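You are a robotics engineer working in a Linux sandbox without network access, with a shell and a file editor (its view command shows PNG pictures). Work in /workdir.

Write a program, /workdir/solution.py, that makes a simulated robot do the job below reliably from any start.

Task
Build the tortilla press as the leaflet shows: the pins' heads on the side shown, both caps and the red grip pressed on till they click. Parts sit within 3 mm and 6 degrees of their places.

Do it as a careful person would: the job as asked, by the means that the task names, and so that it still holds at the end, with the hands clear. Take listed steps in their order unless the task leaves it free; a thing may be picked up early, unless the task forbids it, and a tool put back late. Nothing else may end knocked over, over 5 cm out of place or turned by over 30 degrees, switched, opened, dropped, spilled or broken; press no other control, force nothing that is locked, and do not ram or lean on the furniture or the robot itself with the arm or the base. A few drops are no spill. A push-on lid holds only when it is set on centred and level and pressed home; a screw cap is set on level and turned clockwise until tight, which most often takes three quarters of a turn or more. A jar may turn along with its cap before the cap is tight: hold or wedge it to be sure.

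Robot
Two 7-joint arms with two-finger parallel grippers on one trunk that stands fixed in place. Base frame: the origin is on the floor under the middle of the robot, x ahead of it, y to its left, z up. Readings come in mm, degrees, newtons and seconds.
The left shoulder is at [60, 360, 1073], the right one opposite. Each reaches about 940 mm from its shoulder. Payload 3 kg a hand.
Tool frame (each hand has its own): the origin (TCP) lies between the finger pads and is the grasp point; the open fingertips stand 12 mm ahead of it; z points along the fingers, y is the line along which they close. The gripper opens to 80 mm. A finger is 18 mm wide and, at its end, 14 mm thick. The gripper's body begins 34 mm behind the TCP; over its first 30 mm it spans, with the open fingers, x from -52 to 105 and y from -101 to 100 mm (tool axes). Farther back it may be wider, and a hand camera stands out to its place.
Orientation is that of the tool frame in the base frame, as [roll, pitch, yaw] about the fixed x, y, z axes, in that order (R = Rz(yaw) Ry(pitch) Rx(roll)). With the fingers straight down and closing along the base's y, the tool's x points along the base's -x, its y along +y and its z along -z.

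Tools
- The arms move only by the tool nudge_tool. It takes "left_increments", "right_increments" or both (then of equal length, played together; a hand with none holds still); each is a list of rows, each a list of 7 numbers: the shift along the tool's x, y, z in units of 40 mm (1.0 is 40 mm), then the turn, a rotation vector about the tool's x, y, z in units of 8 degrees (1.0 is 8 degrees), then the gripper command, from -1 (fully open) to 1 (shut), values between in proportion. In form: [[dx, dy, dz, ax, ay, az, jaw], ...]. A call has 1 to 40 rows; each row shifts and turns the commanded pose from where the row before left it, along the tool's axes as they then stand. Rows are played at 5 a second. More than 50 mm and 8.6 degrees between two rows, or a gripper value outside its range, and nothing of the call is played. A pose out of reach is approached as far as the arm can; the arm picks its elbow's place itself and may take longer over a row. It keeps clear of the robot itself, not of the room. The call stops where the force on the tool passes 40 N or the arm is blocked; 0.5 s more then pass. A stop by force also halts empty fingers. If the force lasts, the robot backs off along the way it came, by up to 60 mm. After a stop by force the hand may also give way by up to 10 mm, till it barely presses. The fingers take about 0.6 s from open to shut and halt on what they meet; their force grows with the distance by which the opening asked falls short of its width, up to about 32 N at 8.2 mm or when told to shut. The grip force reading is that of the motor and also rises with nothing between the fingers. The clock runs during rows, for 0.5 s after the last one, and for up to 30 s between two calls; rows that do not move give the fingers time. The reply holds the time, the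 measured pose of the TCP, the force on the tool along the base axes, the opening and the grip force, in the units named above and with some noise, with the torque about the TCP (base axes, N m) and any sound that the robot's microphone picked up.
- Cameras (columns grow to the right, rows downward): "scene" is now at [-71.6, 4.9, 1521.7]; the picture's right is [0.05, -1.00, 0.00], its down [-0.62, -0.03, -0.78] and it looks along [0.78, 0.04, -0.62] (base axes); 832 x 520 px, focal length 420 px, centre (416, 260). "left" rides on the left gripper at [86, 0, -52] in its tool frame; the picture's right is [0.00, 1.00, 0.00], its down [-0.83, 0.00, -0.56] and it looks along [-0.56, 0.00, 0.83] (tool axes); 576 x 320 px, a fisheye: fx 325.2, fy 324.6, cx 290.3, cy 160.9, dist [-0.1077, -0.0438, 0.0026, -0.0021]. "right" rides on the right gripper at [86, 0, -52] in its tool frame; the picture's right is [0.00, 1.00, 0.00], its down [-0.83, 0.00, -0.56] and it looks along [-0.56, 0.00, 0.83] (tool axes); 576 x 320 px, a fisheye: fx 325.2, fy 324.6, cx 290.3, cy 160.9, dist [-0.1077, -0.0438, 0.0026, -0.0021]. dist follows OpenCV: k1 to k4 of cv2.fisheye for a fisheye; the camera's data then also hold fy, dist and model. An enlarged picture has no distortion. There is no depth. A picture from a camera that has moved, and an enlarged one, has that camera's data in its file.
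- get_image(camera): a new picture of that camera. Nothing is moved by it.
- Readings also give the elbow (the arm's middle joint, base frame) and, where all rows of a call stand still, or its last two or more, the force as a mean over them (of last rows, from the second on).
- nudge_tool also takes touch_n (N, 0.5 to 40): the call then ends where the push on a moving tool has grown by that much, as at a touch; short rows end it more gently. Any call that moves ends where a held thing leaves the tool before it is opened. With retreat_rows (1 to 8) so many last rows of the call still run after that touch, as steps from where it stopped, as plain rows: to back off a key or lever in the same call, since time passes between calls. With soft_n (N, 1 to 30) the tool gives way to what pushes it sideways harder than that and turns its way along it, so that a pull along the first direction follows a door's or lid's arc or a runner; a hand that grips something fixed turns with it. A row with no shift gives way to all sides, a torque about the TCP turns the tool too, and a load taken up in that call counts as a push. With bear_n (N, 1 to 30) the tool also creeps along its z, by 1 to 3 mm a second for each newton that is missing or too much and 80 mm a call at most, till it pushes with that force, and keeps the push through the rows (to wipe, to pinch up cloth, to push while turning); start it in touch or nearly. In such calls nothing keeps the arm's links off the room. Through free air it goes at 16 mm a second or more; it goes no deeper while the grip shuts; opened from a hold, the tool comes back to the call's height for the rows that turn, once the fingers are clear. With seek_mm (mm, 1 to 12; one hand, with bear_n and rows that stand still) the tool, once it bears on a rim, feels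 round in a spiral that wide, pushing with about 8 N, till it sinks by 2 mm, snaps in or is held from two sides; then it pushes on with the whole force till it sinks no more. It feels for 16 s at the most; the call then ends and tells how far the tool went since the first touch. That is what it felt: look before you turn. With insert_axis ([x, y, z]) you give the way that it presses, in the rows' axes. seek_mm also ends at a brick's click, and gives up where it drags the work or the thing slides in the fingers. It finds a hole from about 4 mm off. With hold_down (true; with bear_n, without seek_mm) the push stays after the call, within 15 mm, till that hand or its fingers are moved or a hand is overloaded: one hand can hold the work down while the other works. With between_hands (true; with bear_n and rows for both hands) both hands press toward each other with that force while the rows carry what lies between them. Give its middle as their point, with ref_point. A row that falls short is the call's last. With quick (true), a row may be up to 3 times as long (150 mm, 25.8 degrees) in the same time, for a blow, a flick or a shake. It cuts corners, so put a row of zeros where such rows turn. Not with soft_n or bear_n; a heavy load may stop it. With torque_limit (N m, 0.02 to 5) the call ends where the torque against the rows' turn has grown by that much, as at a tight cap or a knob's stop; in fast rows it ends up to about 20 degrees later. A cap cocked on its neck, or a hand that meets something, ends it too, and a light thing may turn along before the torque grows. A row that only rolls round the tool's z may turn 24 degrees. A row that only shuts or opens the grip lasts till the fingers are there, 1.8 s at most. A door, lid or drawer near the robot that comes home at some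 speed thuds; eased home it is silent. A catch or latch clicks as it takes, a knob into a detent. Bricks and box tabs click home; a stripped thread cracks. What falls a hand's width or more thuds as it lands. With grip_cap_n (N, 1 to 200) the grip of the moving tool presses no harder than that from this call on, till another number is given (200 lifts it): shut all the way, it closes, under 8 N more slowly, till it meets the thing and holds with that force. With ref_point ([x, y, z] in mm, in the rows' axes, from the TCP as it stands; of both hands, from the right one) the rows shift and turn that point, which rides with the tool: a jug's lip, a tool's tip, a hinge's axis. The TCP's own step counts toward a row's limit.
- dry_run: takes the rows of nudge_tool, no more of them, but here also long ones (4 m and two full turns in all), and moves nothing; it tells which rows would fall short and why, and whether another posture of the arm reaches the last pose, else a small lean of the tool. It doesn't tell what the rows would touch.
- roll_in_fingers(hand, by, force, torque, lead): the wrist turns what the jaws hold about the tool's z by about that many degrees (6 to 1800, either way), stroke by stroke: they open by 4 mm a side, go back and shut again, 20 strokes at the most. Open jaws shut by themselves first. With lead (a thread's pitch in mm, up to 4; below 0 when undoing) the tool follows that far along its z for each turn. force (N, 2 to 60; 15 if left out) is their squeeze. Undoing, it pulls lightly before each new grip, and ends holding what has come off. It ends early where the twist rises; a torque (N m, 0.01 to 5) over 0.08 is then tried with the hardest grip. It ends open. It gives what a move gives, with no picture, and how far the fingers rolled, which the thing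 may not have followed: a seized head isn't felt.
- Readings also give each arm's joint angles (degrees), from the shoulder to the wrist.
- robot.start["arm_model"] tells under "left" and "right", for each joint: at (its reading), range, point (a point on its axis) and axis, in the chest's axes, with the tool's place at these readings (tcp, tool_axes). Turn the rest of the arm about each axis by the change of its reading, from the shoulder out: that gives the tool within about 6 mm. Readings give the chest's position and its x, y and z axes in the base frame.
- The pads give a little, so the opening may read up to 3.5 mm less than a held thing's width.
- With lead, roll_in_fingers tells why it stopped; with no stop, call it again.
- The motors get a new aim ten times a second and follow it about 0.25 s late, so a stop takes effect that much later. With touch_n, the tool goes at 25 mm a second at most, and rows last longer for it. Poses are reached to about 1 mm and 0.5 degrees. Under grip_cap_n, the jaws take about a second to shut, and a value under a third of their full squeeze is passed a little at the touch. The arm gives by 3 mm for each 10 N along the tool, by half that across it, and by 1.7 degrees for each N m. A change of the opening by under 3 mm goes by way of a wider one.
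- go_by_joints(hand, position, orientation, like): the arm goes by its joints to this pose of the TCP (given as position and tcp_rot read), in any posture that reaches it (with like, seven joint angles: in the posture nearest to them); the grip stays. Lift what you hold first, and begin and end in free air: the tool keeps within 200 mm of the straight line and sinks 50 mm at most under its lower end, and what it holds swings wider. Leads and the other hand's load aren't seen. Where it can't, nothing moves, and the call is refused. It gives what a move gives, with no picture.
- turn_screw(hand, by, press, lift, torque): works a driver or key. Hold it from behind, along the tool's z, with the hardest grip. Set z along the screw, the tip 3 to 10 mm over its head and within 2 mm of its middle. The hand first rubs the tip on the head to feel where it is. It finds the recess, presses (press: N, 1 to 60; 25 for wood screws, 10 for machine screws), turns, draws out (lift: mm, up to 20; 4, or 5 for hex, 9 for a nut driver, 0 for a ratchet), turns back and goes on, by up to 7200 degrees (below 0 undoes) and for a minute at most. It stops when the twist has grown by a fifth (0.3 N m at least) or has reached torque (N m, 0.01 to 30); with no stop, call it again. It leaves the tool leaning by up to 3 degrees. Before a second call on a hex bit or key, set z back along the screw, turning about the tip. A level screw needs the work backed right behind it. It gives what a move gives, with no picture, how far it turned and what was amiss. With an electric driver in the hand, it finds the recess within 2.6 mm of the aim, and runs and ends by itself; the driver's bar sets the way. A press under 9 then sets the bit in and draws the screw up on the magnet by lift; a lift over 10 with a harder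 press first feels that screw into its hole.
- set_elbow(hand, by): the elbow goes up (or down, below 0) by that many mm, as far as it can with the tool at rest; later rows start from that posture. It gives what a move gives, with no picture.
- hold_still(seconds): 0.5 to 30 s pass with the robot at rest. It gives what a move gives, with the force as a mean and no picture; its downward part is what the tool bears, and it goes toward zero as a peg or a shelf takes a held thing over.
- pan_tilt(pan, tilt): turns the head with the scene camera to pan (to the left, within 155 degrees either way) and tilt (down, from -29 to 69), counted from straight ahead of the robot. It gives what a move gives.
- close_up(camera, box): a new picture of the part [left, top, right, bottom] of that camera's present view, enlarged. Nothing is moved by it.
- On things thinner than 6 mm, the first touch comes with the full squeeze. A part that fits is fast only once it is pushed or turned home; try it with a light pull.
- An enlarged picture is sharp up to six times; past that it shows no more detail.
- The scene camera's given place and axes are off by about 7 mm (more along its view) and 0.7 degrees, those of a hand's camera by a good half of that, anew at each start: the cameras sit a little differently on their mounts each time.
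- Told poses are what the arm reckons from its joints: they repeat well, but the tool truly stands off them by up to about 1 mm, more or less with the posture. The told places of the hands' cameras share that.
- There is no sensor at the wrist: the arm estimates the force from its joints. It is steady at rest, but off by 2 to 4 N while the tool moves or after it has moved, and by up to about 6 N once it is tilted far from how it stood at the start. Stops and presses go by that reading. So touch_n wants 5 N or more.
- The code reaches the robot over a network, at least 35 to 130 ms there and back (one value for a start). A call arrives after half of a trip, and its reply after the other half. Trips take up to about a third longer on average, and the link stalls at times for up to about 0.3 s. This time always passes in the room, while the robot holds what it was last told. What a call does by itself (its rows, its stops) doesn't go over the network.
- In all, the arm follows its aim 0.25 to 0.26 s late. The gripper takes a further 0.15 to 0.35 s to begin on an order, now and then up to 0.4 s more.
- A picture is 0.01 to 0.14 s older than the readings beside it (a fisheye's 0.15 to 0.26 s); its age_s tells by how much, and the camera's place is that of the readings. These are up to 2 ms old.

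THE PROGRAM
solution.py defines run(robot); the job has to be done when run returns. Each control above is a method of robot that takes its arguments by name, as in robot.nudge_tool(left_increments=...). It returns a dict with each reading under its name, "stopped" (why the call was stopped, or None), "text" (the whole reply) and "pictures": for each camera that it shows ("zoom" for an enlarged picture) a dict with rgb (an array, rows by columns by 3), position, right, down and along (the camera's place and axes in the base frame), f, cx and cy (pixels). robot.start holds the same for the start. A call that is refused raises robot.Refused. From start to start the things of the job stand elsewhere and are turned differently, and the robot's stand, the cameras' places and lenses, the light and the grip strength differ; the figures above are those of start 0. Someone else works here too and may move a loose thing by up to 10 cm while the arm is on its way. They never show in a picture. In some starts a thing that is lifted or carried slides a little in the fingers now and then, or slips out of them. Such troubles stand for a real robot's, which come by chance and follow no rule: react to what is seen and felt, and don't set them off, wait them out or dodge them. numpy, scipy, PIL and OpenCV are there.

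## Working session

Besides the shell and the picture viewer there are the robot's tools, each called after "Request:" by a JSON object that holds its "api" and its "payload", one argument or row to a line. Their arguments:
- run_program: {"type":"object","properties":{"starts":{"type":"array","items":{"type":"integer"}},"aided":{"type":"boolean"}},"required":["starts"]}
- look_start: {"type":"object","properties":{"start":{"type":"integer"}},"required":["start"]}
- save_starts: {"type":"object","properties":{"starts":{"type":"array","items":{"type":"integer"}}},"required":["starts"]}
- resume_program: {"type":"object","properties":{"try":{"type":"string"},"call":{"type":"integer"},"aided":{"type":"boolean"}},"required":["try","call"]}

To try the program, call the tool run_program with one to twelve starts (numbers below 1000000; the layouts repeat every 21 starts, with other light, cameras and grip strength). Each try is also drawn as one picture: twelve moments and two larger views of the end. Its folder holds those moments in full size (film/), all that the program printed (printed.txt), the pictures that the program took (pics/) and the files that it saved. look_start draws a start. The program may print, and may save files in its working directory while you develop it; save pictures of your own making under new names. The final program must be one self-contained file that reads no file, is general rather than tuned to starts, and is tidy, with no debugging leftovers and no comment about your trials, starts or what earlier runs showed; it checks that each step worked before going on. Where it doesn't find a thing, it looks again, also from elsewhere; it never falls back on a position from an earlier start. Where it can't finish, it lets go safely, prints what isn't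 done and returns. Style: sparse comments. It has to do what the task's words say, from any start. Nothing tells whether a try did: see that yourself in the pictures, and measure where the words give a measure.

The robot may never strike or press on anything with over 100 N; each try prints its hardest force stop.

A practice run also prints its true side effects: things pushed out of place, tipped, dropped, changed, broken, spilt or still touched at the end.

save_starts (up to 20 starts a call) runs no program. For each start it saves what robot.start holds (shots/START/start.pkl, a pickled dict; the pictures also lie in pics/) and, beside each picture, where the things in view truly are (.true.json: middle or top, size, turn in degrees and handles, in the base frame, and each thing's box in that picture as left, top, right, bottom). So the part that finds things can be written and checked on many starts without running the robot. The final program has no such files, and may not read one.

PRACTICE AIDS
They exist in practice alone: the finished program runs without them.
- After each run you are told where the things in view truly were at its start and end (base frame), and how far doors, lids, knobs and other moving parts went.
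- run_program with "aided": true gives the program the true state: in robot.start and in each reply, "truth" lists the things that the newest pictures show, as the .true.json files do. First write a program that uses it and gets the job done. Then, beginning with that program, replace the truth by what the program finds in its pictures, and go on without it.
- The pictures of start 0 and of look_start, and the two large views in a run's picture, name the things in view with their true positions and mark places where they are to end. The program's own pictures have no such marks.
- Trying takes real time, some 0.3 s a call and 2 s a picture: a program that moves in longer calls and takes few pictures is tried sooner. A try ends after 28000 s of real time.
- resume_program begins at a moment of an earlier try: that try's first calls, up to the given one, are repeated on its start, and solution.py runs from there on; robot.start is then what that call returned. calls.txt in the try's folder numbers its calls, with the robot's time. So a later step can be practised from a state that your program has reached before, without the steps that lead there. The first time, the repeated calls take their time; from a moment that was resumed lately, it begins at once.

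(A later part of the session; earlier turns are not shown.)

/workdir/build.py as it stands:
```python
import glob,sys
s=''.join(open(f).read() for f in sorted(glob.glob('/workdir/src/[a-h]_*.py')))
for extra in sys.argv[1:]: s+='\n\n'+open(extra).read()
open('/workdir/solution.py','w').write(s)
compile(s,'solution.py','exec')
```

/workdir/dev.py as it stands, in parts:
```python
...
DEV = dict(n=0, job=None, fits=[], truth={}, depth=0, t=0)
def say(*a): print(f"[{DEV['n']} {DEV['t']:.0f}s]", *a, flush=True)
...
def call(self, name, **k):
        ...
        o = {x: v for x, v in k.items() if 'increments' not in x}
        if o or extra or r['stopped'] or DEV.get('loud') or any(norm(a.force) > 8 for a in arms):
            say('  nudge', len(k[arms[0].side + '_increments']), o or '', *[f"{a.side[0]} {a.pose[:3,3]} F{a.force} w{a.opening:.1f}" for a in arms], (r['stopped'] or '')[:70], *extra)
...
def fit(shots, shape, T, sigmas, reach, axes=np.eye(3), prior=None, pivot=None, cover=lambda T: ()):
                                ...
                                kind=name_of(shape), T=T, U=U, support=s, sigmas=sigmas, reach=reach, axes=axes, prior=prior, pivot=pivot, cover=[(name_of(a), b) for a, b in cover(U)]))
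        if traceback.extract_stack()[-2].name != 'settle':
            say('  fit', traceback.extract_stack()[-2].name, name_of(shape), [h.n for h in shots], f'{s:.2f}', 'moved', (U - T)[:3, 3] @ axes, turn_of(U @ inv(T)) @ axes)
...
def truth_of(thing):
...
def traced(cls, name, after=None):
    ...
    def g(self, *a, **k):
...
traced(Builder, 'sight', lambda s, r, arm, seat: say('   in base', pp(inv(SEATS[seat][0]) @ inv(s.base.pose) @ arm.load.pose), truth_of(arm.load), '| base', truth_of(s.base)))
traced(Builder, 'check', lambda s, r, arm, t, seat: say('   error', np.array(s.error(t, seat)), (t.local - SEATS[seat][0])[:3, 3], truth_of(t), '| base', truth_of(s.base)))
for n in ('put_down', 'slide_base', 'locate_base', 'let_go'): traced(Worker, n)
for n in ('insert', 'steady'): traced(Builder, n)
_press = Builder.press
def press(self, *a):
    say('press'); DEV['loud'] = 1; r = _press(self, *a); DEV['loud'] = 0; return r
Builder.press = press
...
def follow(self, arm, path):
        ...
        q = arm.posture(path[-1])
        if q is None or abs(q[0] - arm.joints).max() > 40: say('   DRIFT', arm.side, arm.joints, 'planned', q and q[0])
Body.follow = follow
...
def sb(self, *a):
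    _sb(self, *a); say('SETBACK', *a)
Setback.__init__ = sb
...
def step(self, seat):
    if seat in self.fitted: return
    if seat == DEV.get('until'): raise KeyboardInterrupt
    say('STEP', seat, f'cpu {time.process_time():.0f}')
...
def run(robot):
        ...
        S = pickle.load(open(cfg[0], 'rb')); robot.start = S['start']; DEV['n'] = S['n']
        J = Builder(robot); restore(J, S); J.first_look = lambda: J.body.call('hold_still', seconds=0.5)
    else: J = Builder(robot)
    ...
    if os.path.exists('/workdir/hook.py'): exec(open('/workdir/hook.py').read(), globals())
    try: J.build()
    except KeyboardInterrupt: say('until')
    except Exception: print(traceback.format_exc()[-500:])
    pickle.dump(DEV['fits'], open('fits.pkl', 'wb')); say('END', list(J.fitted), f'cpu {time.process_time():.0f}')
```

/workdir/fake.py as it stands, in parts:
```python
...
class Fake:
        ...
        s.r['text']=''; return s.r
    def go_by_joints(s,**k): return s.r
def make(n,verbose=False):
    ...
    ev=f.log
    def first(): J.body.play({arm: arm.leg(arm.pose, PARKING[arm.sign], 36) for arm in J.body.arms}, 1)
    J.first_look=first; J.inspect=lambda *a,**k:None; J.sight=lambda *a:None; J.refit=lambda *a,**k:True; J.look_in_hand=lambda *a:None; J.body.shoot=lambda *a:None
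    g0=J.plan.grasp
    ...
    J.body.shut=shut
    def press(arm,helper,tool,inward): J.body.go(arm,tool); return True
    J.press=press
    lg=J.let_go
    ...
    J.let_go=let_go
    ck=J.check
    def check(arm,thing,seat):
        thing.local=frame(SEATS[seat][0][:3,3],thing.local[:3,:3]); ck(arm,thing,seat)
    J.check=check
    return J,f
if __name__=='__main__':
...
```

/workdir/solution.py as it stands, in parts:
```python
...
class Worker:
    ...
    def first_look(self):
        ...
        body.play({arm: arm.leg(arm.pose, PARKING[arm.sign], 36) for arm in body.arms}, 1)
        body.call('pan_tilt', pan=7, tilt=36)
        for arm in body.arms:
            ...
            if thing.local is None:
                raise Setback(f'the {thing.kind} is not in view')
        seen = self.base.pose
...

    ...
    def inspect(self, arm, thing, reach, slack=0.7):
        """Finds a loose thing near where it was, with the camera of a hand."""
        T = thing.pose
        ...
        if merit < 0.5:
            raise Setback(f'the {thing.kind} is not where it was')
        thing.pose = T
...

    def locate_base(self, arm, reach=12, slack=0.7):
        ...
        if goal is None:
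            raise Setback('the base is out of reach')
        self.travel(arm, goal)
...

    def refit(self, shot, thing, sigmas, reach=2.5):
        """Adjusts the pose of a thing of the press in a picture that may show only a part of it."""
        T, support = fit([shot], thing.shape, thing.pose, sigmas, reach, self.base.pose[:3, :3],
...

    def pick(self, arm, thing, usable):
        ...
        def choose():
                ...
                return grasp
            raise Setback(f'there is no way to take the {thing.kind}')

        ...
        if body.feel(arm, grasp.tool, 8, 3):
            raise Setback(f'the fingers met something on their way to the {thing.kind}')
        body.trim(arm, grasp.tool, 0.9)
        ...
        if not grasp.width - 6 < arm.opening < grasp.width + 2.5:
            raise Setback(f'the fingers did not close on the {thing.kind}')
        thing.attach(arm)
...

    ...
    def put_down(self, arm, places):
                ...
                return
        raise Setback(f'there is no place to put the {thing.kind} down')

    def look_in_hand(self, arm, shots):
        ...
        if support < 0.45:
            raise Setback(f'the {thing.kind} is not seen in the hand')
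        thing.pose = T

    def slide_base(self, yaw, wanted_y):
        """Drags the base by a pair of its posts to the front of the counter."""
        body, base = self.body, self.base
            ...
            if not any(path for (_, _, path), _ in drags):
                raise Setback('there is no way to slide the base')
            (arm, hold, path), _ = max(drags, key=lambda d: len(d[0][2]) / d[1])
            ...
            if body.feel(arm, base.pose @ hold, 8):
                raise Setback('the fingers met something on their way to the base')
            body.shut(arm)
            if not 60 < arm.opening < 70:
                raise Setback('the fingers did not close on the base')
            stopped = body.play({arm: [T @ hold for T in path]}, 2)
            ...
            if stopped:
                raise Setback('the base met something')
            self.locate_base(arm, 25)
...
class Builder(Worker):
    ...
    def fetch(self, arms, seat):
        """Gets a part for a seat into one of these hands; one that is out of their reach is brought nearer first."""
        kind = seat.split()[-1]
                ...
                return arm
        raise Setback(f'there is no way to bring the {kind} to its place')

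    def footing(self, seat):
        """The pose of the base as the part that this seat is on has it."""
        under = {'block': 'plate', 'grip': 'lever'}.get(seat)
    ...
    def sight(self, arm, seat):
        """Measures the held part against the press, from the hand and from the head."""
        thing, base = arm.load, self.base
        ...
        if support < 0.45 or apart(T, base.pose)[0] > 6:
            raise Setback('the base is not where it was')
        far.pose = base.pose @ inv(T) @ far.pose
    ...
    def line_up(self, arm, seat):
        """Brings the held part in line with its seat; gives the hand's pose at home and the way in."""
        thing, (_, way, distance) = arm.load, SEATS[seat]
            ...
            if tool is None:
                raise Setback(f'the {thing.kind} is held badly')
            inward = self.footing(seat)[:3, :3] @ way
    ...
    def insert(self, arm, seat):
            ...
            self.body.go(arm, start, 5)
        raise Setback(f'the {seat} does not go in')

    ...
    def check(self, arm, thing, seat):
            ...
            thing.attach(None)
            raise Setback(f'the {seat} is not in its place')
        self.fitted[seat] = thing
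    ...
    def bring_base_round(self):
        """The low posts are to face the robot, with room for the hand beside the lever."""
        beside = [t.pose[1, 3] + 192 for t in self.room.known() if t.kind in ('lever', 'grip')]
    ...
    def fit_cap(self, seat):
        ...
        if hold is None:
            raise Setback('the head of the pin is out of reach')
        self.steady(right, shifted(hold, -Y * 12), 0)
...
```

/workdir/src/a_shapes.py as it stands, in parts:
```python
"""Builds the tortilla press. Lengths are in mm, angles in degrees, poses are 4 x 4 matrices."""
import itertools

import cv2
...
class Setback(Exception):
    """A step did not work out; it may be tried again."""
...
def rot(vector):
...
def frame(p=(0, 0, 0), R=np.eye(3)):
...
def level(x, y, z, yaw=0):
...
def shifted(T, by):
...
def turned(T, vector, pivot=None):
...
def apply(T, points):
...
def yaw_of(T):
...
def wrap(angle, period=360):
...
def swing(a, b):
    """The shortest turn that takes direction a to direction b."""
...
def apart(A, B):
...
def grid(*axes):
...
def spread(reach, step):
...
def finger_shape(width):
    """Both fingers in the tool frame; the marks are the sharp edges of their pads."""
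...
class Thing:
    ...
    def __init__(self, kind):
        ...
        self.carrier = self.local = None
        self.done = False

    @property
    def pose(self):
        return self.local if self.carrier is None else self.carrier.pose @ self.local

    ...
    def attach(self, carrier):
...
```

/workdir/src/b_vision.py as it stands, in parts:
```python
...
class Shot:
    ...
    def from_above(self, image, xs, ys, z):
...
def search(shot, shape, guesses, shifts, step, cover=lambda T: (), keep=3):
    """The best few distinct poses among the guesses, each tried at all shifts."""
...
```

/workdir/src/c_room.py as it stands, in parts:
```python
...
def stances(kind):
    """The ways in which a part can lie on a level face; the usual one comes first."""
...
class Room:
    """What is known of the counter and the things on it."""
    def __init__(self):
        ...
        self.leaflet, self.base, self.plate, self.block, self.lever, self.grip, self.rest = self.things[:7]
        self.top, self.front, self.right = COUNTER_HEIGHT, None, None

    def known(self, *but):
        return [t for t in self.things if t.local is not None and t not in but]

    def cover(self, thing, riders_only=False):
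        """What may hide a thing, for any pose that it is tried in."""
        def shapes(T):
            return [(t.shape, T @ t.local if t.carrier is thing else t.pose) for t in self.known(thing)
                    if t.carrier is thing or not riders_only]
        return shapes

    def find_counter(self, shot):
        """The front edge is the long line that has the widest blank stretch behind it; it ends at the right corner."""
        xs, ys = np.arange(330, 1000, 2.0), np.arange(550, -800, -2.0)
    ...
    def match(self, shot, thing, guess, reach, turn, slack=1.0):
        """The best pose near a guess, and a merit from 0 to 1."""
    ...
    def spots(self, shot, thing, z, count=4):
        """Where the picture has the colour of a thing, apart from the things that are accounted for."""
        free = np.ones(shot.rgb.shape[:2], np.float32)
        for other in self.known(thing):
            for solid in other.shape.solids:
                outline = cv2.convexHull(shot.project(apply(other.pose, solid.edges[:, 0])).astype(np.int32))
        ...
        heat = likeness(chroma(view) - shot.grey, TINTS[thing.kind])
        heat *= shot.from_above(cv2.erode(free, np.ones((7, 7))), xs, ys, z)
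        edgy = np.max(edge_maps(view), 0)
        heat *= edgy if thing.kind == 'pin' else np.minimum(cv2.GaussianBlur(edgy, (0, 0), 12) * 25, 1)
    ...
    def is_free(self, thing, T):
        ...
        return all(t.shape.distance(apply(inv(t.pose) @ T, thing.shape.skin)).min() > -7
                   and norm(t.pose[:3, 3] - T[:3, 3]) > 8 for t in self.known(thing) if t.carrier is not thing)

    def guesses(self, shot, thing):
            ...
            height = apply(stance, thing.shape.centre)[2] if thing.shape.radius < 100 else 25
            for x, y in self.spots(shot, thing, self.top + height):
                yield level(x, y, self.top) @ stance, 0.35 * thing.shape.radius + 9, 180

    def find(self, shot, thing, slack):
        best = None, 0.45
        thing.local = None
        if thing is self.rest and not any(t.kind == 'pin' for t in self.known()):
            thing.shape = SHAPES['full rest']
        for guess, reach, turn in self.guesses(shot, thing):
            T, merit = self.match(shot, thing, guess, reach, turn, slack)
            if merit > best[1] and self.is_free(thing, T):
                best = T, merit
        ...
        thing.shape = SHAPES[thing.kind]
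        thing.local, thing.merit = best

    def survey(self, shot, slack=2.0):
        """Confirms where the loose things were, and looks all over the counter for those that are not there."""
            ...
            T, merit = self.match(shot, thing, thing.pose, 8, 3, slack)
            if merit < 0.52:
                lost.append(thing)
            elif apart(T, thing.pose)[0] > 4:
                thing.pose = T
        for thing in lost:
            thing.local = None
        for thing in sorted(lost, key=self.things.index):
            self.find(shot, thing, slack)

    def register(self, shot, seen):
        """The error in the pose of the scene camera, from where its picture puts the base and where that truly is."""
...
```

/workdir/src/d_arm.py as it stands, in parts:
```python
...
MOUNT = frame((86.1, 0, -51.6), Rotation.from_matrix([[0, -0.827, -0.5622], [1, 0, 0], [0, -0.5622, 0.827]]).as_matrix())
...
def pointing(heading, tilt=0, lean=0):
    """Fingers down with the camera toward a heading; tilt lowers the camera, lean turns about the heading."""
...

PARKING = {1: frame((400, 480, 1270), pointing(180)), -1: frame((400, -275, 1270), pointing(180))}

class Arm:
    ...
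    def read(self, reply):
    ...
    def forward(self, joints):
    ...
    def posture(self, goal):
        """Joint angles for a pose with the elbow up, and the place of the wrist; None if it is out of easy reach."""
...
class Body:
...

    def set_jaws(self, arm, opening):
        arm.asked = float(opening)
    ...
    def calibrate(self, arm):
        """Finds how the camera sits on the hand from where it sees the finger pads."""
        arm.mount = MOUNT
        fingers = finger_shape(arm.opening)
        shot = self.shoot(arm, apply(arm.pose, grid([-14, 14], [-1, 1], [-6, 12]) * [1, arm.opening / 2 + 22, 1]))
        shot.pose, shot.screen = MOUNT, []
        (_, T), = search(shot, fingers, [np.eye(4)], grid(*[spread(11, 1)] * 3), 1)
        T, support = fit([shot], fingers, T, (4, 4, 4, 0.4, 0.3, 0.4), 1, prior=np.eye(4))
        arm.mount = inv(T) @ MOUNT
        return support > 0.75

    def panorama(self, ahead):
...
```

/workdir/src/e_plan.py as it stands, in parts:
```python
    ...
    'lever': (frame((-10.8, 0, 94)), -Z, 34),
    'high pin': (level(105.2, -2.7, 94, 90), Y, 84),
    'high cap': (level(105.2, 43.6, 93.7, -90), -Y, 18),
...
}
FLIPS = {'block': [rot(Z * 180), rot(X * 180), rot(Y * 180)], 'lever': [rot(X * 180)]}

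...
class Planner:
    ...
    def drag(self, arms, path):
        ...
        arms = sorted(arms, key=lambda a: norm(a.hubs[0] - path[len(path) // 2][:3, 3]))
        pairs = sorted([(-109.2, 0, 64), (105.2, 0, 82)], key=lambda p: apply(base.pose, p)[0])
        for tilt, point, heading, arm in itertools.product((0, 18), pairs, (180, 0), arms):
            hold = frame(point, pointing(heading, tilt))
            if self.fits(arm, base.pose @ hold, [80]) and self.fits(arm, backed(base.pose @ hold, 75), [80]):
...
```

```bash
cd /workdir && cp -r src src_v1 && cat > src/f_job.py <<'E'


# ---------------------------------------------------------------- looking at parts and moving them about

class Worker:
    def __init__(self, robot):
        self.body, self.room = Body(robot), Room()
        self.plan, self.base = Planner(self.room), self.room.base
        self.left, self.right = self.body.arms
        self.ready = False

    def travel(self, arm, goal):
        self.body.follow(arm, self.plan.way(arm, goal, 22 if arm.load else 36))
        self.body.raise_elbow(arm)
        self.check_load(arm)

    def check_load(self, arm):
        if arm.load and arm.opening < 0.7 * arm.width - 2:
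            thing, arm.load = arm.load, None
            thing.carrier = thing.local = None
            raise Setback(f'the {thing.kind} has slipped out of the hand')

    def park(self, arm):
        goal = PARKING[arm.sign]
        if apart(arm.pose, goal)[0] > 20:
            self.travel(arm, goal)
        joints = arm.posture(goal)[0]
        if abs(joints - arm.joints).max() > 35 and not arm.load:
            self.body.call('go_by_joints', hand=arm.side, position=goal[:3, 3].tolist(), like=joints.tolist(),
                           orientation=Rotation.from_matrix(goal[:3, :3]).as_euler('xyz', degrees=True).tolist())

    def first_look(self, attempt):
        body, room = self.body, self.room
        for thing in room.things:
            thing.local = None
        for arm in body.arms:
            arm.asked = 80
        body.play({arm: arm.leg(arm.pose, PARKING[arm.sign], 36) for arm in body.arms}, 1)
        pan, tilt = HEAD_POSES[attempt % len(HEAD_POSES)]
        body.call('pan_tilt', pan=pan, tilt=tilt)
        for arm in body.arms:
            body.calibrate(arm)
        shot = body.panorama(750)
        room.find_counter(shot)
        for thing in (room.leaflet, self.base):
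            if not room.find(shot, thing, 10):
                raise Setback(f'the {thing.kind} is not in view')
        seen = self.base.pose
        self.base.pose = level(*seen[:2, 3], room.top, yaw_of(seen))
        self.locate_base(25, 3)
        room.top = self.base.pose[2, 3]
        body.scene_error = room.register(shot, seen)
        shot.pose = shot.pose @ body.scene_error
        room.find_counter(shot)
        room.find(shot, room.leaflet, 2)
        room.survey(shot)
        self.ready = True

    def overview(self):
        for arm in self.body.arms:
            self.park(arm)
        self.room.survey(self.body.panorama(self.room.front + 230))

    def look_about(self, kind):
        """Looks along the counter with the hands' cameras for a part that the head does not see."""
        room = self.room
        thing = next(t for t in room.things if t.kind == kind and t.local is None)
        for y in sorted(np.arange(room.right + 110, 750, 190), key=lambda y: abs(y - thing.last_y)):
            arm, middle = self.left if y > 50 else self.right, np.array([room.front + 170, y, room.top])
            if (goal := self.plan.viewpoint(arm, middle, 340)) is not None:
                self.park(self.body.other(arm))
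                arm.asked = 80
                self.travel(arm, goal)
                if room.find(self.body.shoot(arm, middle + grid([-190, 190], [-170, 170], [0])), thing, 1, True):
                    return thing
        raise Setback(f'no {kind} is to be seen')

    def inspect(self, arm, thing, reach, slack=0.7):
        """Finds a loose thing near where it was, with the camera of a hand."""
        T = thing.pose
        shot = self.body.shoot(arm, apply(T, thing.shape.corners + np.sign(thing.shape.corners) * reach))
        guesses = [T, turned(T, rot(X * 90) @ Y * 180 if abs(T[2, 0]) < 0.5 else Y * 180)]
        guesses = guesses if thing.kind in ('cap', 'grip') and reach > 8 else [T]
        T, merit = max((self.room.match(shot, thing, g, reach, reach, slack) for g in guesses), key=lambda m: m[1])
        if merit < 0.5:
            self.room.misses.append((thing.kind, thing.pose[:3, 3]))
            raise Setback(f'the {thing.kind} is not where it was')
        thing.pose = T
        return shot

    def locate_base(self, reach=12, slack=0.7, arm=None):
        arm = arm or (self.left if self.base.pose[1, 3] > 0 else self.right)
        self.park(self.body.other(arm))
        goal = self.plan.viewpoint(arm, apply(self.base.pose, Z * 45), 260)
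        if goal is None:
            raise Setback('the base is out of reach')
        arm.asked = 80
        self.travel(arm, goal)
        return self.inspect(arm, self.base, reach, slack)

    def refit(self, shot, thing, sigmas, reach=2.5):
        """Adjusts the pose of a thing of the press in a picture that may show only a part of it."""
        T, support = fit([shot], thing.shape, thing.pose, sigmas, reach, self.base.pose[:3, :3],
                         cover=self.room.cover(thing))
        if support > 0.5:
            thing.pose = T
        return support > 0.5

    def way_out(self, thing):
        """The shift that frees a part: along its seat if it is in one, else up."""
        local = inv(self.base.pose) @ thing.pose
        for seat, (home, way, distance) in SEATS.items():
            offset = (home - local)[:3, 3]
            if seat.endswith(thing.kind) and norm(np.cross(offset, way)) < 5 and -5 < offset @ way < distance - 6:
                return self.base.pose[:3, :3] @ way * (offset @ way - distance)
        return np.zeros(3)

    def pick(self, arm, thing, usable):
        body = self.body

        def choose():
            if grasp := self.plan.grasp(arm, thing, usable):
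                return grasp
            raise Setback(f'there is no way to take the {thing.kind}')

        self.park(body.other(arm))
        arm.asked = 80
        grasp = choose()
        for distance, reach in ((grasp.back, 14), (grasp.back * 0.4, 5)):
            self.travel(arm, self.plan.within_reach(arm, backed(grasp.tool, distance)))
            self.inspect(arm, thing, reach)
            grasp = choose()
        body.set_jaws(arm, grasp.opening)
        if apart(arm.pose, backed(grasp.tool, 26))[0] > 8:
            self.travel(arm, backed(grasp.tool, 26))
        body.trim(arm, backed(grasp.tool, 26), 0.9)
        if body.feel(arm, grasp.tool, 8, 3):
            raise Setback(f'the fingers met something on their way to the {thing.kind}')
        body.trim(arm, grasp.tool, 0.9)
        body.shut(arm)
        if not grasp.width - 6 < arm.opening < grasp.width + 2.5:
            raise Setback(f'the fingers did not close on the {thing.kind}')
        thing.attach(arm)
        thing.local = shifted(thing.local, -Y * apply(thing.local, apply(inv(grasp.held), np.zeros(3)))[1])
        arm.load, arm.width = thing, grasp.width
        self.lift(arm)

    def lift(self, arm):
        out = self.way_out(arm.load)
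        self.body.go(arm, shifted(arm.pose, out if out.any() else Z * 22), 6)
        self.check_load(arm)

    def let_go(self, arm, carrier=None, back=60):
        if thing := arm.load:
            thing.attach(carrier)
        arm.load = None
        self.body.set_jaws(arm, min(80, arm.opening + 12))
        self.body.go(arm, self.plan.within_reach(arm, backed(arm.pose, back)), 10)

    def put_down(self, arm, places):
        thing = arm.load
        self.look_in_hand(arm, [self.body.shoot(arm, apply(thing.pose, thing.shape.corners * 1.3))])
        for place in places:
            tool = self.plan.setting_down(arm, thing, thing.local, arm.width, place)
            if tool is not None:
                self.travel(arm, shifted(tool, Z * 16))
                self.body.feel(arm, shifted(tool, -Z * 1.5), 6, 1.2)
                self.check_load(arm)
                self.let_go(arm, back=40)
                thing.pose = place
                return
        raise Setback(f'there is no place to put the {thing.kind} down')

    def free_hands(self):
        """Puts down what the hands hold and takes them away from the counter."""
        for arm in sorted(self.body.arms, key=lambda a: a.load is not None):
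            with contextlib.suppress(Setback):
                self.check_load(arm)
                if arm.load:
                    self.lift(arm)
                    self.put_down(arm, itertools.islice(self.plan.places(arm.load, arm.pose[:3, 3]), 400))
            with contextlib.suppress(Setback):
                if arm.load:
                    self.body.feel(arm, shifted(arm.pose, Z * (self.room.top + 12 - arm.pose[2, 3])), 6, 2)
                if arm.load or arm.pose[2, 3] < self.room.top + 160:
                    self.let_go(arm)
            self.park(arm)

    def look_in_hand(self, arm, shots):
        """Finds how the part lies between the fingers; it may have slid or swung in them."""
        thing, axes, middle = arm.load, arm.pose[:3, :3], arm.pose[:3, 3]
        shape, cover = thing.shape, self.room.cover(thing)
        rolls = [thing.pose @ frame(R=rot(X * shape.period * k / 3)) for k in (0, 1, -1)] if shape.period else [thing.pose]
        guesses = [turned(T, axes[:, 1] * a, middle) for T in rolls for a in spread(16, 1.5 if shape.radius > 100 else 4)]
        slides = grid(spread(9, 1.3), [0], spread(9, 1.3)) @ axes.T
        starts = [thing.pose] + [T for _, T in search(shots[0], shape, guesses, slides, 1.3, cover, 2)]
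        found = [fit(shots, shape, T, (2, 0.4, 1.5, 1.5, 1, 0.4), 2, axes, pivot=middle, cover=cover) for T in starts]
        T, support = max(found, key=lambda f: f[1] + 0.08 * (f is found[0]))
        if support > 0.45:
            thing.pose = T
        return support > 0.45

    def slide_base(self, yaw, wanted_y):
        """Drags the base by a pair of its posts to the front of the counter."""
        body, base = self.body, self.base
        for _ in range(5):
            paths = list(itertools.islice(self.plan.slides(yaw, wanted_y), 3))
            if paths and np.all(np.array(apart(paths[0][-1], base.pose)) < (14, 6)):
                return
            drags = [(self.plan.drag(body.arms, path), len(path)) for path in paths]
            if not any(path for (_, _, path), _ in drags):
                raise Setback('there is no way to slide the base')
            (arm, hold, path), _ = max(drags, key=lambda d: len(d[0][2]) / d[1])
            self.park(body.other(arm))
            arm.asked = 80
            self.travel(arm, backed(base.pose @ hold, 75))
            self.inspect(arm, base, 10)
            body.trim(arm, backed(base.pose @ hold, 50), 1)
            if body.feel(arm, base.pose @ hold, 8):
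                raise Setback('the fingers met something on their way to the base')
            body.shut(arm)
            if arm.opening < 26:
                raise Setback('the fingers did not close on the base')
            stopped = body.play({arm: [T @ hold for T in path]}, 2)
            T = arm.pose @ inv(hold)
            base.pose = level(*T[:2, 3], base.pose[2, 3], yaw_of(T))
            self.let_go(arm)
            if stopped:
                raise Setback('the base met something')
            self.locate_base(25, arm=arm)


# ---------------------------------------------------------------- the job

class Builder(Worker):
    def __init__(self, robot):
        super().__init__(robot)
        self.fitted = {}

    def fetch(self, arms, seat):
        """Gets a part for a seat into one of these hands; one that is out of their reach is brought nearer first."""
        kind = seat.split()[-1]
        parts = [t for t in self.room.known(*self.fitted.values()) if t.kind == kind] or [self.look_about(kind)]
        parts.sort(key=lambda t: not self.way_out(t).any())

        def usable(arm, thing):
            return lambda g: self.plan.seating(arm, thing, g.held, g.width, seat) is not None

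        for thing, arm in itertools.product(parts, arms):
            if self.plan.grasp(arm, thing, usable(arm, thing)):
                self.pick(arm, thing, usable(arm, thing))
                return arm
        for arm, giver, thing in itertools.product(arms, (self.right, self.left), parts):
            if (place := self.plan.relay(giver, arm, thing, usable(arm, thing))) is not None:
                self.pick(giver, thing, lambda g: self.plan.setting_down(giver, thing, g.held, g.width, place) is not None)
                self.put_down(giver, [place])
                self.pick(arm, thing, usable(arm, thing))
                return arm
        raise Setback(f'there is no way to bring the {kind} to its place')

    def footing(self, seat):
        """The pose of the base as the part that this seat is on has it."""
        if seat not in UNDER:
            return self.base.pose
        T = self.fitted[UNDER[seat]].pose
        flips = [np.eye(3)] + FLIPS.get(UNDER[seat], [])
        return max((T @ frame(R=flip) @ inv(SEATS[UNDER[seat]][0]) for flip in flips), key=lambda T: T[2, 2])

    def sight(self, arm, seat):
        """Measures the held part against the press, from the hand and from the head."""
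        thing, base = arm.load, self.base
        home = base.pose @ SEATS[seat][0]
        around = np.vstack([apply(thing.pose, thing.shape.corners), home[:3, 3] + grid(*[[-60, 60]] * 3)])
        near = self.body.shoot(arm, around)
        seen = thing.kind != 'plate' and self.refit(near, base, BASE_PLAY)
        if seat in UNDER:
            self.refit(near, self.fitted[UNDER[seat]], (0.7, 1.5, 0.3, 0.1, 0.1, 0.8))
        far = self.body.shoot_scene(np.vstack([around, apply(base.pose, base.shape.corners)]))
        T, support = fit([far], base.shape, base.pose, (3, 3, 0.3, 0.1, 0.1, 0.2), 3, far.pose[:3, :3],
                         cover=self.room.cover(base))
        shots = [near]
        if support > 0.5 and apart(T, base.pose)[0] < 7:
            far.pose = base.pose @ inv(T) @ far.pose
            shots.append(far)
        elif not seen:
            raise Setback('the base is not where it was')
        if not self.look_in_hand(arm, shots):
            raise Setback(f'the {thing.kind} is not seen in the hand')

    def line_up(self, arm, seat):
        """Brings the held part in line with its seat; gives the hand's pose at home and the way in."""
        thing, (_, way, distance) = arm.load, SEATS[seat]
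        for look in range(5):
            self.check_load(arm)
            tool = self.plan.seating(arm, thing, thing.local, arm.width, seat, self.footing(seat))
            if tool is None:
                raise Setback(f'the {thing.kind} is held badly')
            inward = self.footing(seat)[:3, :3] @ way
            staged = shifted(tool, -inward * (distance + (0 if look else 8)))
            error = (staged - arm.pose)[:3, 3]
            settled = look and norm(np.cross(error, inward)) < 1.5 and apart(staged, arm.pose)[1] < 1
            if look == 0:
                self.travel(arm, staged)
            else:
                self.body.trim(arm, staged)
            if settled or look == 4:
                return tool, inward
            self.sight(arm, seat)

    def slide_in(self, arm, seat, depth, enough):
        """Slides the held part to a depth from home; where it catches, it is drawn back and tried a little aside."""
        for offset in ((0, 0), (0, 0), (1.3, 0), (-1.3, 0), (0, 1.3), (0, -1.3)):
            tool, inward = self.line_up(arm, seat)
            start = arm.pose
            tool = shifted(tool, offset[0] * tool[:3, 1] + offset[1] * np.cross(inward, tool[:3, 1]))
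            if any(offset):
                self.body.trim(arm, shifted(tool, -inward * SEATS[seat][2]))
            self.body.feel(arm, shifted(tool, inward * depth), 8, 1.5)
            self.check_load(arm)
            if (arm.pose - tool)[:3, 3] @ inward > enough:
                return tool, inward
            self.body.go(arm, start, 5)
        raise Setback(f'the {seat} does not go in')

    def press(self, arm, seat, helper=None):
        """Pushes the held part on, against the other hand if there is one, till it clicks."""
        body, clicks = self.body, self.body.clicks
        tool, inward = self.slide_in(arm, seat, -3, -5.5)
        idle, post = arm.force, helper and helper.pose
        if body.clicks == clicks:
            body.feel(arm, shifted(tool, inward), 7, 0.5)
        for _ in range(24):
            self.check_load(arm)
            beyond, push = (arm.pose - tool)[:3, 3] @ inward, (idle - arm.force) @ inward
            if body.clicks > clicks or beyond > 6 or push > 25:
                break
            steps = {arm: [shifted(arm.pose, inward * 0.7)]}
            if helper:
                steps[helper] = [shifted(helper.pose, -inward * np.clip((helper.pose - post)[:3, 3] @ inward, 0, 1))]
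            if body.play(steps):
                break
        eased = np.clip((idle - arm.force) @ inward * 0.15, 0, 3)
        body.play({hand: [shifted(hand.pose, inward * eased * side)] for hand, side in ((arm, -1), (helper, 1)) if hand})
        if body.clicks <= clicks:
            raise Setback(f'the {seat} did not click')

    def straighten(self, arm, seat):
        """Swings the plate or the lever into line with the base, by the part that has just been put on it."""
        aside = (inv(self.base.pose) @ arm.load.pose)[1, 3]
        if abs(aside) > 0.8:
            self.body.feel(arm, shifted(arm.pose, Z * 0.5 - self.base.pose[:3, 1] * aside), 6, 0.7)
            under, hinge = self.fitted[UNDER[seat]], SEATS['low pin' if seat == 'block' else 'high pin'][0][:3, 3]
            under.local = turned(under.local, -Z * np.degrees(aside / (SEATS[seat][0][0, 3] - hinge[0])), hinge)

    def measure(self, shot, thing, seat):
        """Finds a part on the press; tells whether it is seen in its seat. A pin may still stand out."""
        shape, (home, way, _) = thing.shape, SEATS[seat]
        if thing.kind == 'pin':
            guesses = [thing.pose @ frame(R=rot(X * a)) for a in (0, 20, 40)]
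            shifts = np.outer(np.arange(-30, 8, 1.2), self.base.pose[:3, :3] @ way)
            thing.pose = search(shot, shape, guesses, shifts, 1.2, self.room.cover(thing), 1)[0][1]
        spin = 10 * abs(way) if shape.period else np.zeros(3)
        seen = self.refit(shot, thing, (2, 3, 1.5, *(1.5 + spin)), 3)
        offset, angle = self.error(thing, seat)
        if thing.kind == 'pin':
            offset = np.cross(offset, way)
        return seen and norm(offset) < 4 and angle < 5

    def error(self, thing, seat):
        """How a part's middle lies from its place, and how far the part is turned."""
        home, T = SEATS[seat][0], thing.local
        offset = apply(T, thing.shape.centre) - apply(home, thing.shape.centre)
        if thing.shape.period:
            return offset, norm(swing(T[:3, 0], home[:3, 0]))
        return offset, min(apart(T @ frame(R=flip), home)[1] for flip in [np.eye(3)] + FLIPS.get(thing.kind, []))

    def leave(self, arm, seat):
        """Lets go of a part and looks whether it is in its seat, if need be also from higher up."""
        thing, clicks = arm.load, self.body.clicks
        self.let_go(arm, self.base, 130 if thing.shape.radius > 100 else 70)
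        left_at = thing.local
        for look in range(2):
            if look:
                self.locate_base(arm=arm)
            pose, corners = thing.pose, thing.shape.corners
            shot = self.body.shoot(arm, apply(pose, corners * 1.2 + np.sign(corners) * 25))
            self.refit(shot, self.base, BASE_PLAY)
            thing.pose = pose
            if self.measure(shot, thing, seat) and self.body.clicks == clicks:
                if not thing.shape.period:
                    upright = turned(thing.local, swing(thing.local[:3, 2], np.sign(thing.local[2, 2]) * Z))
                    thing.local = shifted(upright, Z * (SEATS[seat][0] - upright)[2, 3])
                self.fitted[seat] = thing
                return
            thing.local = left_at
        thing.attach(None)
        raise Setback(f'the {seat} is not in its place')

    def bring_base_round(self, first):
        """The low posts are to face the robot, with room for the hand beside the lever."""
        room, (x, y), yaw = self.room, self.base.pose[:2, 3], yaw_of(self.base.pose)
        if first or abs(x - room.front - 132) > 30 or abs(yaw) > 12 or not -140 < y < 320:
            beside = [t.pose[1, 3] + 192 for t in room.known() if t.kind in ('lever', 'grip') and t.carrier is None]
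            self.slide_base(0, min(max([0, *beside]), 175))

    def fit_plate(self):
        plate, now = self.room.plate, yaw_of(self.base.pose)
        if plate.local is not None and not self.plan.grasp(
                self.left, plate, lambda g: self.plan.seating(self.left, plate, g.held, g.width, 'plate') is not None):
            self.slide_base(now - wrap(now, 180), self.base.pose[1, 3])
        self.fit_loose([self.left, self.right], 'plate')

    def fit_loose(self, arms, seat):
        arm = self.fetch(arms, seat)
        self.slide_in(arm, seat, *((-2.5, -7) if arm.load.kind == 'pin' else (1.5, -2.5)))
        if seat in UNDER:
            self.straighten(arm, seat)
        self.leave(arm, seat)

    def back_pin(self, seat):
        """Pushes a pin home with the shut fingers of the right hand and keeps them there."""
        body, right, pin = self.body, self.right, self.fitted[seat]
        out = Y * (12 + max(0, -self.error(pin, seat)[0][1]))
        head = apply(SEATS[seat][0], X * -48.5)
        holds = [frame(head - R @ (-8, 0, 11), R) for R in (pointing(-90, 30, lean) for lean in (15, 25, 5))]
        hold = next((h for h in holds if self.plan.fits(right, self.base.pose @ shifted(h, -out), [0])), None)
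        if hold is None:
            raise Setback('the head of the pin is out of reach')
        right.asked = 80
        self.travel(right, backed(self.base.pose @ shifted(hold, -out), 60))
        shot = body.shoot(right, apply(self.base.pose @ hold, grid(*[[-70, 70]] * 3)))
        self.refit(shot, self.base, (2, 2, 0.6, 0.1, 0.1, 0.5))
        body.set_jaws(right, 0)
        before = self.base.pose @ shifted(hold, -out)
        body.trim(right, backed(before, 25))
        if body.feel(right, before, 8, 2):
            raise Setback('the fingers met something on their way to the pin')
        body.feel(right, self.base.pose @ shifted(hold, Y), 6, 0.7)
        if (inv(self.base.pose) @ right.pose - hold)[1, 3] < -7:
            raise Setback('the pin does not go home')
        pin.local = shifted(pin.local, -Y * self.error(pin, seat)[0][1])

    def fit_cap(self, seat):
        left, right = self.left, self.right
        cap, across = self.fetch([left], seat).load, self.base.pose[:3, 1]
        self.travel(left, shifted(self.plan.seating(left, cap, cap.local, left.width, seat), across * 50))
        self.back_pin(seat.replace('cap', 'pin'))
        self.press(left, seat, right)
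        self.body.go(right, backed(shifted(right.pose, -across * 8), 40), 6)
        self.park(right)
        self.leave(left, seat)

    def fit_grip(self):
        self.fetch([self.right], 'grip')
        self.press(self.right, 'grip')
        self.straighten(self.right, 'grip')
        self.leave(self.right, 'grip')

    def step(self, seat):
        if seat == 'plate':
            return self.fit_plate()
        self.bring_base_round(seat == 'low pin')
        if seat == 'grip':
            return self.fit_grip()
        if seat.endswith('cap'):
            return self.fit_cap(seat)
        arms = {'block': [self.left, self.right], 'lever': [self.right, self.left]}.get(seat, [self.right])
        self.fit_loose(arms, seat)

    def review(self):
        """Looks over the press; a loose part that has left its seat counts as not fitted."""
        shot = self.locate_base(25)
        for seat, thing in list(self.fitted.items()):
            believed = thing.local
            if not self.measure(shot, thing, seat):
                thing.local = believed
                if seat == list(self.fitted)[-1] and thing.kind not in ('cap', 'grip'):
                    self.fitted.pop(seat).attach(None)
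            elif thing.kind != 'pin':
                thing.local = believed

    def build(self):
        setbacks = in_a_row = 0
        while len(self.fitted) < len(SEATS) and setbacks < 16 and in_a_row < 6:
            try:
                if not self.ready:
                    self.first_look(setbacks)
                elif in_a_row:
                    self.free_hands()
                    self.overview()
                    self.review()
                self.step(next(seat for seat in SEATS if seat not in self.fitted))
                in_a_row = 0
            except Setback as setback:
                print(f'Setback: {setback}.')
                setbacks, in_a_row = setbacks + 1, in_a_row + 1
        if self.ready:
            with contextlib.suppress(Setback):
                self.free_hands()
        missing = [seat for seat in SEATS if seat not in self.fitted]
        print(f'Not done: {", ".join(missing)}.' if missing else 'The press is built.')


def run(robot):
    Builder(robot).build()
E
python3 - <<'E'
def sub(p,*pairs):
    s=open(p).read()
    for a,b in pairs:
        assert a in s,(p,a)
        s=s.replace(a,b)
    open(p,'w').write(s)
sub('/workdir/src/a_shapes.py',("import itertools\n","import contextlib\nimport itertools\n"),("        self.done = False\n","        self.last_y = 0\n"),
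("""        return self.local if self.carrier is None else self.carrier.pose @ self.local""","""        return self.local if self.carrier is None else self.carrier.pose @ self.local"""))
sub('/workdir/src/e_plan.py',("FLIPS = {","UNDER = {'block': 'plate', 'grip': 'lever'}\nBASE_PLAY = (1.5, 1.5, 0.6, 0.1, 0.1, 0.3)\nFLIPS = {"),
("key=lambda p: apply(base.pose, p)[0])\n","key=lambda p: apply(base.pose, p)[0])\n        pairs += [(40, 0, 97)] * (sum(t.kind == 'pin' for t in riders) == 2)\n"))
sub('/workdir/src/d_arm.py',("PARKING = {","HEAD_POSES = [(7, 36), (0, 40), (13, 33)]\nPARKING = {"),
("""    def set_jaws(""","""    def raise_elbow(self, arm):
        if found := arm.posture(arm.pose):
            sunk = (arm.forward(found[0])[2] - arm.forward(arm.joints)[2])[3, 2]
            if sunk > 60:
                self.call('set_elbow', hand=arm.side, by=float(sunk))

    def set_jaws("""),
("""        arm.mount = MOUNT
        fingers = finger_shape(arm.opening)
        shot = self.shoot(arm, apply(arm.pose, grid([-14, 14], [-1, 1], [-6, 12]) * [1, arm.opening / 2 + 22, 1]))
        shot.pose, shot.screen = MOUNT, []
        (_, T), = search(shot, fingers, [np.eye(4)], grid(*[spread(11, 1)] * 3), 1)
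        T, support = fit([shot], fingers, T, (4, 4, 4, 0.4, 0.3, 0.4), 1, prior=np.eye(4))
        arm.mount = inv(T) @ MOUNT
        return support > 0.75
""","""        best = 0
        for opening in (80, 68, 56):
            if opening != arm.asked:
                self.set_jaws(arm, opening)
            fingers = finger_shape(arm.opening)
            shot = self.shoot(arm, apply(arm.pose, grid([-14, 14], [-1, 1], [-6, 12]) * [1, arm.opening / 2 + 22, 1]))
            shot.pose, shot.screen = MOUNT, []
            (_, T), = search(shot, fingers, [np.eye(4)], grid(*[spread(11, 1)] * 3), 1)
            T, support = fit([shot], fingers, T, (4, 4, 4, 0.4, 0.3, 0.4), 1, prior=np.eye(4))
            if support > best:
                best, arm.mount = support, inv(T) @ MOUNT
            if best > 0.75:
                break
"""))
sub('/workdir/src/c_room.py',
("COUNTER_HEIGHT, None, None\n","COUNTER_HEIGHT, None, None\n        self.misses = []\n"),
("""        return [t for t in self.things if t.local is not None and t not in but]
""","""        return [t for t in self.things if t.local is not None and t not in but]

    def others(self, thing):
        return [t for t in self.known(thing) if t.carrier is not thing]

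    def floor_at(self, x, y):
        \"\"\"The height of what lies under a point: the counter, the base or the plate on it.\"\"\"
        slabs = [t for t in (self.base, self.plate) if t.local is not None
                 and t.shape.solids[0].distance(apply(inv(t.pose), [[x, y, t.pose[2, 3] + 10]]))[0] < 0]
        return max([self.top] + [t.pose[2, 3] + t.shape.solids[0].hi[2] for t in slabs])
"""),
("for other in self.known(thing):\n            for solid","for other in self.others(thing):\n            for solid"),
("""        heat *= shot.from_above(cv2.erode(free, np.ones((7, 7))), xs, ys, z)
""","""        heat *= shot.from_above(cv2.erode(free, np.ones((7, 7)), borderValue=0), xs, ys, z)
"""),
("for t in self.known(thing) if t.carrier is not thing)\n","for t in self.others(thing))\n"),
("""            for x, y in self.spots(shot, thing, self.top + height):
                yield level(x, y, self.top) @ stance, 0.35 * thing.shape.radius + 9, 180
""","""            for x, y in self.spots(shot, thing, self.top + height):
                yield level(x, y, self.top) @ stance, 0.35 * thing.shape.radius + 9, 180
        if thing.kind in ('cap', 'pin', 'block', 'grip'):
            for slab, stance in itertools.product((self.plate, self.base), stances(thing.kind)):
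                if slab.local is not None:
                    z = slab.pose[2, 3] + slab.shape.solids[0].hi[2]
                    for x, y in self.spots(shot, thing, z + stance[2, 3]):
                        if abs(self.floor_at(x, y) - z) < 1:
                            yield level(x, y, z) @ stance, 0.35 * thing.shape.radius + 9, 180
"""),
("""    def find(self, shot, thing, slack):
        best = None, 0.45
        thing.local = None
""","""    def find(self, shot, thing, slack, close=False):
        \"\"\"Looks for a thing all over a picture; from afar, not where a closer look has missed it twice.\"\"\"
        best, before = (None, 0.45), thing.local
        misses = np.reshape([p for kind, p in self.misses if kind == thing.kind and not close], (-1, 3))
        thing.local = None
"""),
("if merit > best[1] and self.is_free(thing, T):","if merit > best[1] and self.is_free(thing, T) and (norm(misses - T[:3, 3], axis=1) < 10).sum() < 2:"),
("        thing.local, thing.merit = best\n","""        thing.local = before if best[0] is None and thing in (self.base, self.leaflet) else best[0]
        return best[0] is not None
"""),
("""            if merit < 0.52:
                lost.append(thing)""","""            if merit < 0.52 or sum(k == thing.kind and norm(p - T[:3, 3]) < 10 for k, p in self.misses) > 1:
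                lost.append(thing)"""),
("""        for thing in lost:
            thing.local = None
""","""        for thing in lost:
            if thing not in (self.base, self.leaflet):
                thing.local = None
"""))
E
```

```text
(no output)
```

```bash
cd /workdir && cat > ed.py <<'E'
def sub(p,*pairs):
    p='/workdir/'+p; s=open(p).read()
    for a,b in pairs:
        assert a in s,(p,a)
        s=s.replace(a,b)
    open(p,'w').write(s)
E
python3 - <<'E'
from ed import sub
sub('src/a_shapes.py',("        self.last_y = 0\n",""))
sub('src/f_job.py',("sorted(np.arange(room.right + 110, 750, 190), key=lambda y: abs(y - thing.last_y))","np.arange(room.right + 110, 750, 190)"),
("""        guesses = [T, turned(T, rot(X * 90) @ Y * 180 if abs(T[2, 0]) < 0.5 else Y * 180)]
        guesses = guesses if thing.kind in ('cap', 'grip') and reach > 8 else [T]
""","""        guesses = [T, T @ frame(R=rot(Z * 180))] if thing.kind in ('cap', 'grip') and reach > 8 else [T]
"""),
("""        shot = self.locate_base(25)
        for seat, thing in list(self.fitted.items()):
            believed = thing.local
            if not self.measure(shot, thing, seat):
                thing.local = believed
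                if seat == list(self.fitted)[-1] and thing.kind not in ('cap', 'grip'):
                    self.fitted.pop(seat).attach(None)
            elif thing.kind != 'pin':
                thing.local = believed
""","""        shot, errors = self.locate_base(25), {}
        for seat, thing in list(self.fitted.items()):
            believed = thing.local
            if self.measure(shot, thing, seat):
                offset, angle = self.error(thing, seat)
                errors[seat] = norm(offset), angle
            if seat not in errors or thing.kind != 'pin':
                thing.local = believed
        last = next(reversed(self.fitted), 'grip')
        if last not in errors and not last.endswith(('cap', 'grip')):
            self.fitted.pop(last).attach(None)
        return errors
"""),
("""        if self.ready:
            with contextlib.suppress(Setback):
                self.free_hands()
        missing = [seat for seat in SEATS if seat not in self.fitted]
        print(f'Not done: {", ".join(missing)}.' if missing else 'The press is built.')
""","""        self.finish()

    def finish(self):
        missing = [seat for seat in SEATS if seat not in self.fitted]
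        if not missing:
            with contextlib.suppress(Setback):
                for seat, (distance, angle) in self.review().items():
                    print(f'The {seat} is {distance:.1f} mm and {angle:.1f} degrees from its place.')
        if self.ready:
            with contextlib.suppress(Setback):
                self.free_hands()
        print(f'Not fitted: {", ".join(missing)}.' if missing else 'The press is built.')
"""))
sub('dev.py',("traced(Builder, 'check', lambda s, r, arm, t, seat: say('   error', np.array(s.error(t, seat)), (t.local - SEATS[seat][0])[:3, 3], truth_of(t), '| base', truth_of(s.base)))",
"traced(Builder, 'measure', lambda s, r, shot, t, seat: say('   error', seat, r, *s.error(t, seat), truth_of(t), '| base', truth_of(s.base)))"),
("for n in ('put_down', 'slide_base', 'locate_base', 'let_go'): traced(Worker, n)","for n in ('put_down', 'slide_base', 'locate_base', 'let_go', 'free_hands', 'look_about'): traced(Worker, n)"),
("('insert', 'steady')","('slide_in', 'back_pin', 'straighten', 'review')"),
("J.first_look = lambda: J.body.call('hold_still', seconds=0.5)","J.ready = True; J.body.call('hold_still', seconds=0.5)"),
("        if q is None or abs(q[0] - arm.joints).max() > 40: say('   DRIFT', arm.side, arm.joints, 'planned', q and q[0])",
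 "        if q is None or (arm.forward(q[0])[2] - arm.forward(arm.joints)[2])[3, 2] > 60: say('   DRIFT', arm.side, arm.joints, 'planned', q and q[0])"),
("    if seat in self.fitted: return\n",""),
("traceback.extract_stack()[-2].name != 'settle'","traceback.extract_stack()[-2].name != 'settle'"),
("say('press'); DEV['loud'] = 1;","say('press'); DEV['loud'] = 0;"),
("        if o or extra or r['stopped']","        extra = [e for e in extra if not e.startswith('stopped in')]\n        if (o and 'grip_cap_n' not in o) or extra or r['stopped']"),
("""say('END', list(J.fitted), f'cpu {time.process_time():.0f}')""","""print('.' * 1500); say('END', len(J.fitted), DEV.get('sb', []), f'cpu {time.process_time():.0f}')"""),
("say('SETBACK', *a)","say('SETBACK', *a); DEV.setdefault('sb', []).append((DEV['n'], *a))"))
sub('fake.py',("def first():","def first(a):\n        J.ready=True;"),
("J.ready=True; J.body","J.ready=True; J.body"),
("J.look_in_hand=lambda *a:None","J.look_in_hand=lambda *a:True"),
("    def press(arm,helper,tool,inward): J.body.go(arm,tool); return True\n","    def press(arm,seat,helper=None): J.slide_in(arm,seat,0,-5)\n"),
("""    ck=J.check
    def check(arm,thing,seat):
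        thing.local=frame(SEATS[seat][0][:3,3],thing.local[:3,:3]); ck(arm,thing,seat)
    J.check=check
""","""    def measure(shot,thing,seat):
        thing.local=frame(SEATS[seat][0][:3,3],thing.local[:3,:3]); return True
    J.measure=measure
    J.overview=lambda:None
"""),
("        try: J.build()\n","        try:\n            J.first_look(0)\n            for s in SEATS: J.step(s)\n            J.review()\n"))
E
printf '\n\n' > dev.cfg; python3 build.py dev.py; timeout 550 python3 fake.py 2>&1 | cut -c1-400
```

```text
0 ok ['grip'] rows 1904 calls 169 cpu 7 front 502.0
1 ok ['grip'] rows 1863 calls 167 cpu 3 front 498.0
2 ok ['grip'] rows 1930 calls 169 cpu 5 front 502.0
3 ok ['grip'] rows 1865 calls 167 cpu 5 front 504.0
4 ok ['grip'] rows 1794 calls 167 cpu 3 front 548.0
5 ok ['grip'] rows 1683 calls 154 cpu 3 front 500.0
6 ok ['grip'] rows 1914 calls 167 cpu 5 front 496.0
7 ok ['grip'] rows 1831 calls 166 cpu 3 front 502.0
8 ok ['grip'] rows 1871 calls 168 cpu 6 front 550.0
9 ok ['grip'] rows 1892 calls 168 cpu 4 front 508.0
10 ok ['grip'] rows 1778 calls 166 cpu 3 front 504.0
11 ok ['grip'] rows 2102 calls 185 cpu 5 front 506.0
12 ok ['grip'] rows 1957 calls 180 cpu 4 front 500.0
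13 ok ['grip'] rows 1790 calls 165 cpu 8 front 602.0
14 ok ['grip'] rows 1826 calls 156 cpu 7 front 508.0
15 ok ['grip'] rows 1787 calls 165 cpu 3 front 502.0
16 ok ['grip'] rows 1789 calls 165 cpu 5 front 508.0
17 ok ['grip'] rows 1719 calls 152 cpu 3 front 496.0
18 ok ['grip'] rows 1902 calls 168 cpu 5 front 502.0
19 ok ['grip'] rows 1957 calls 181 cpu 5 front 502.0
```

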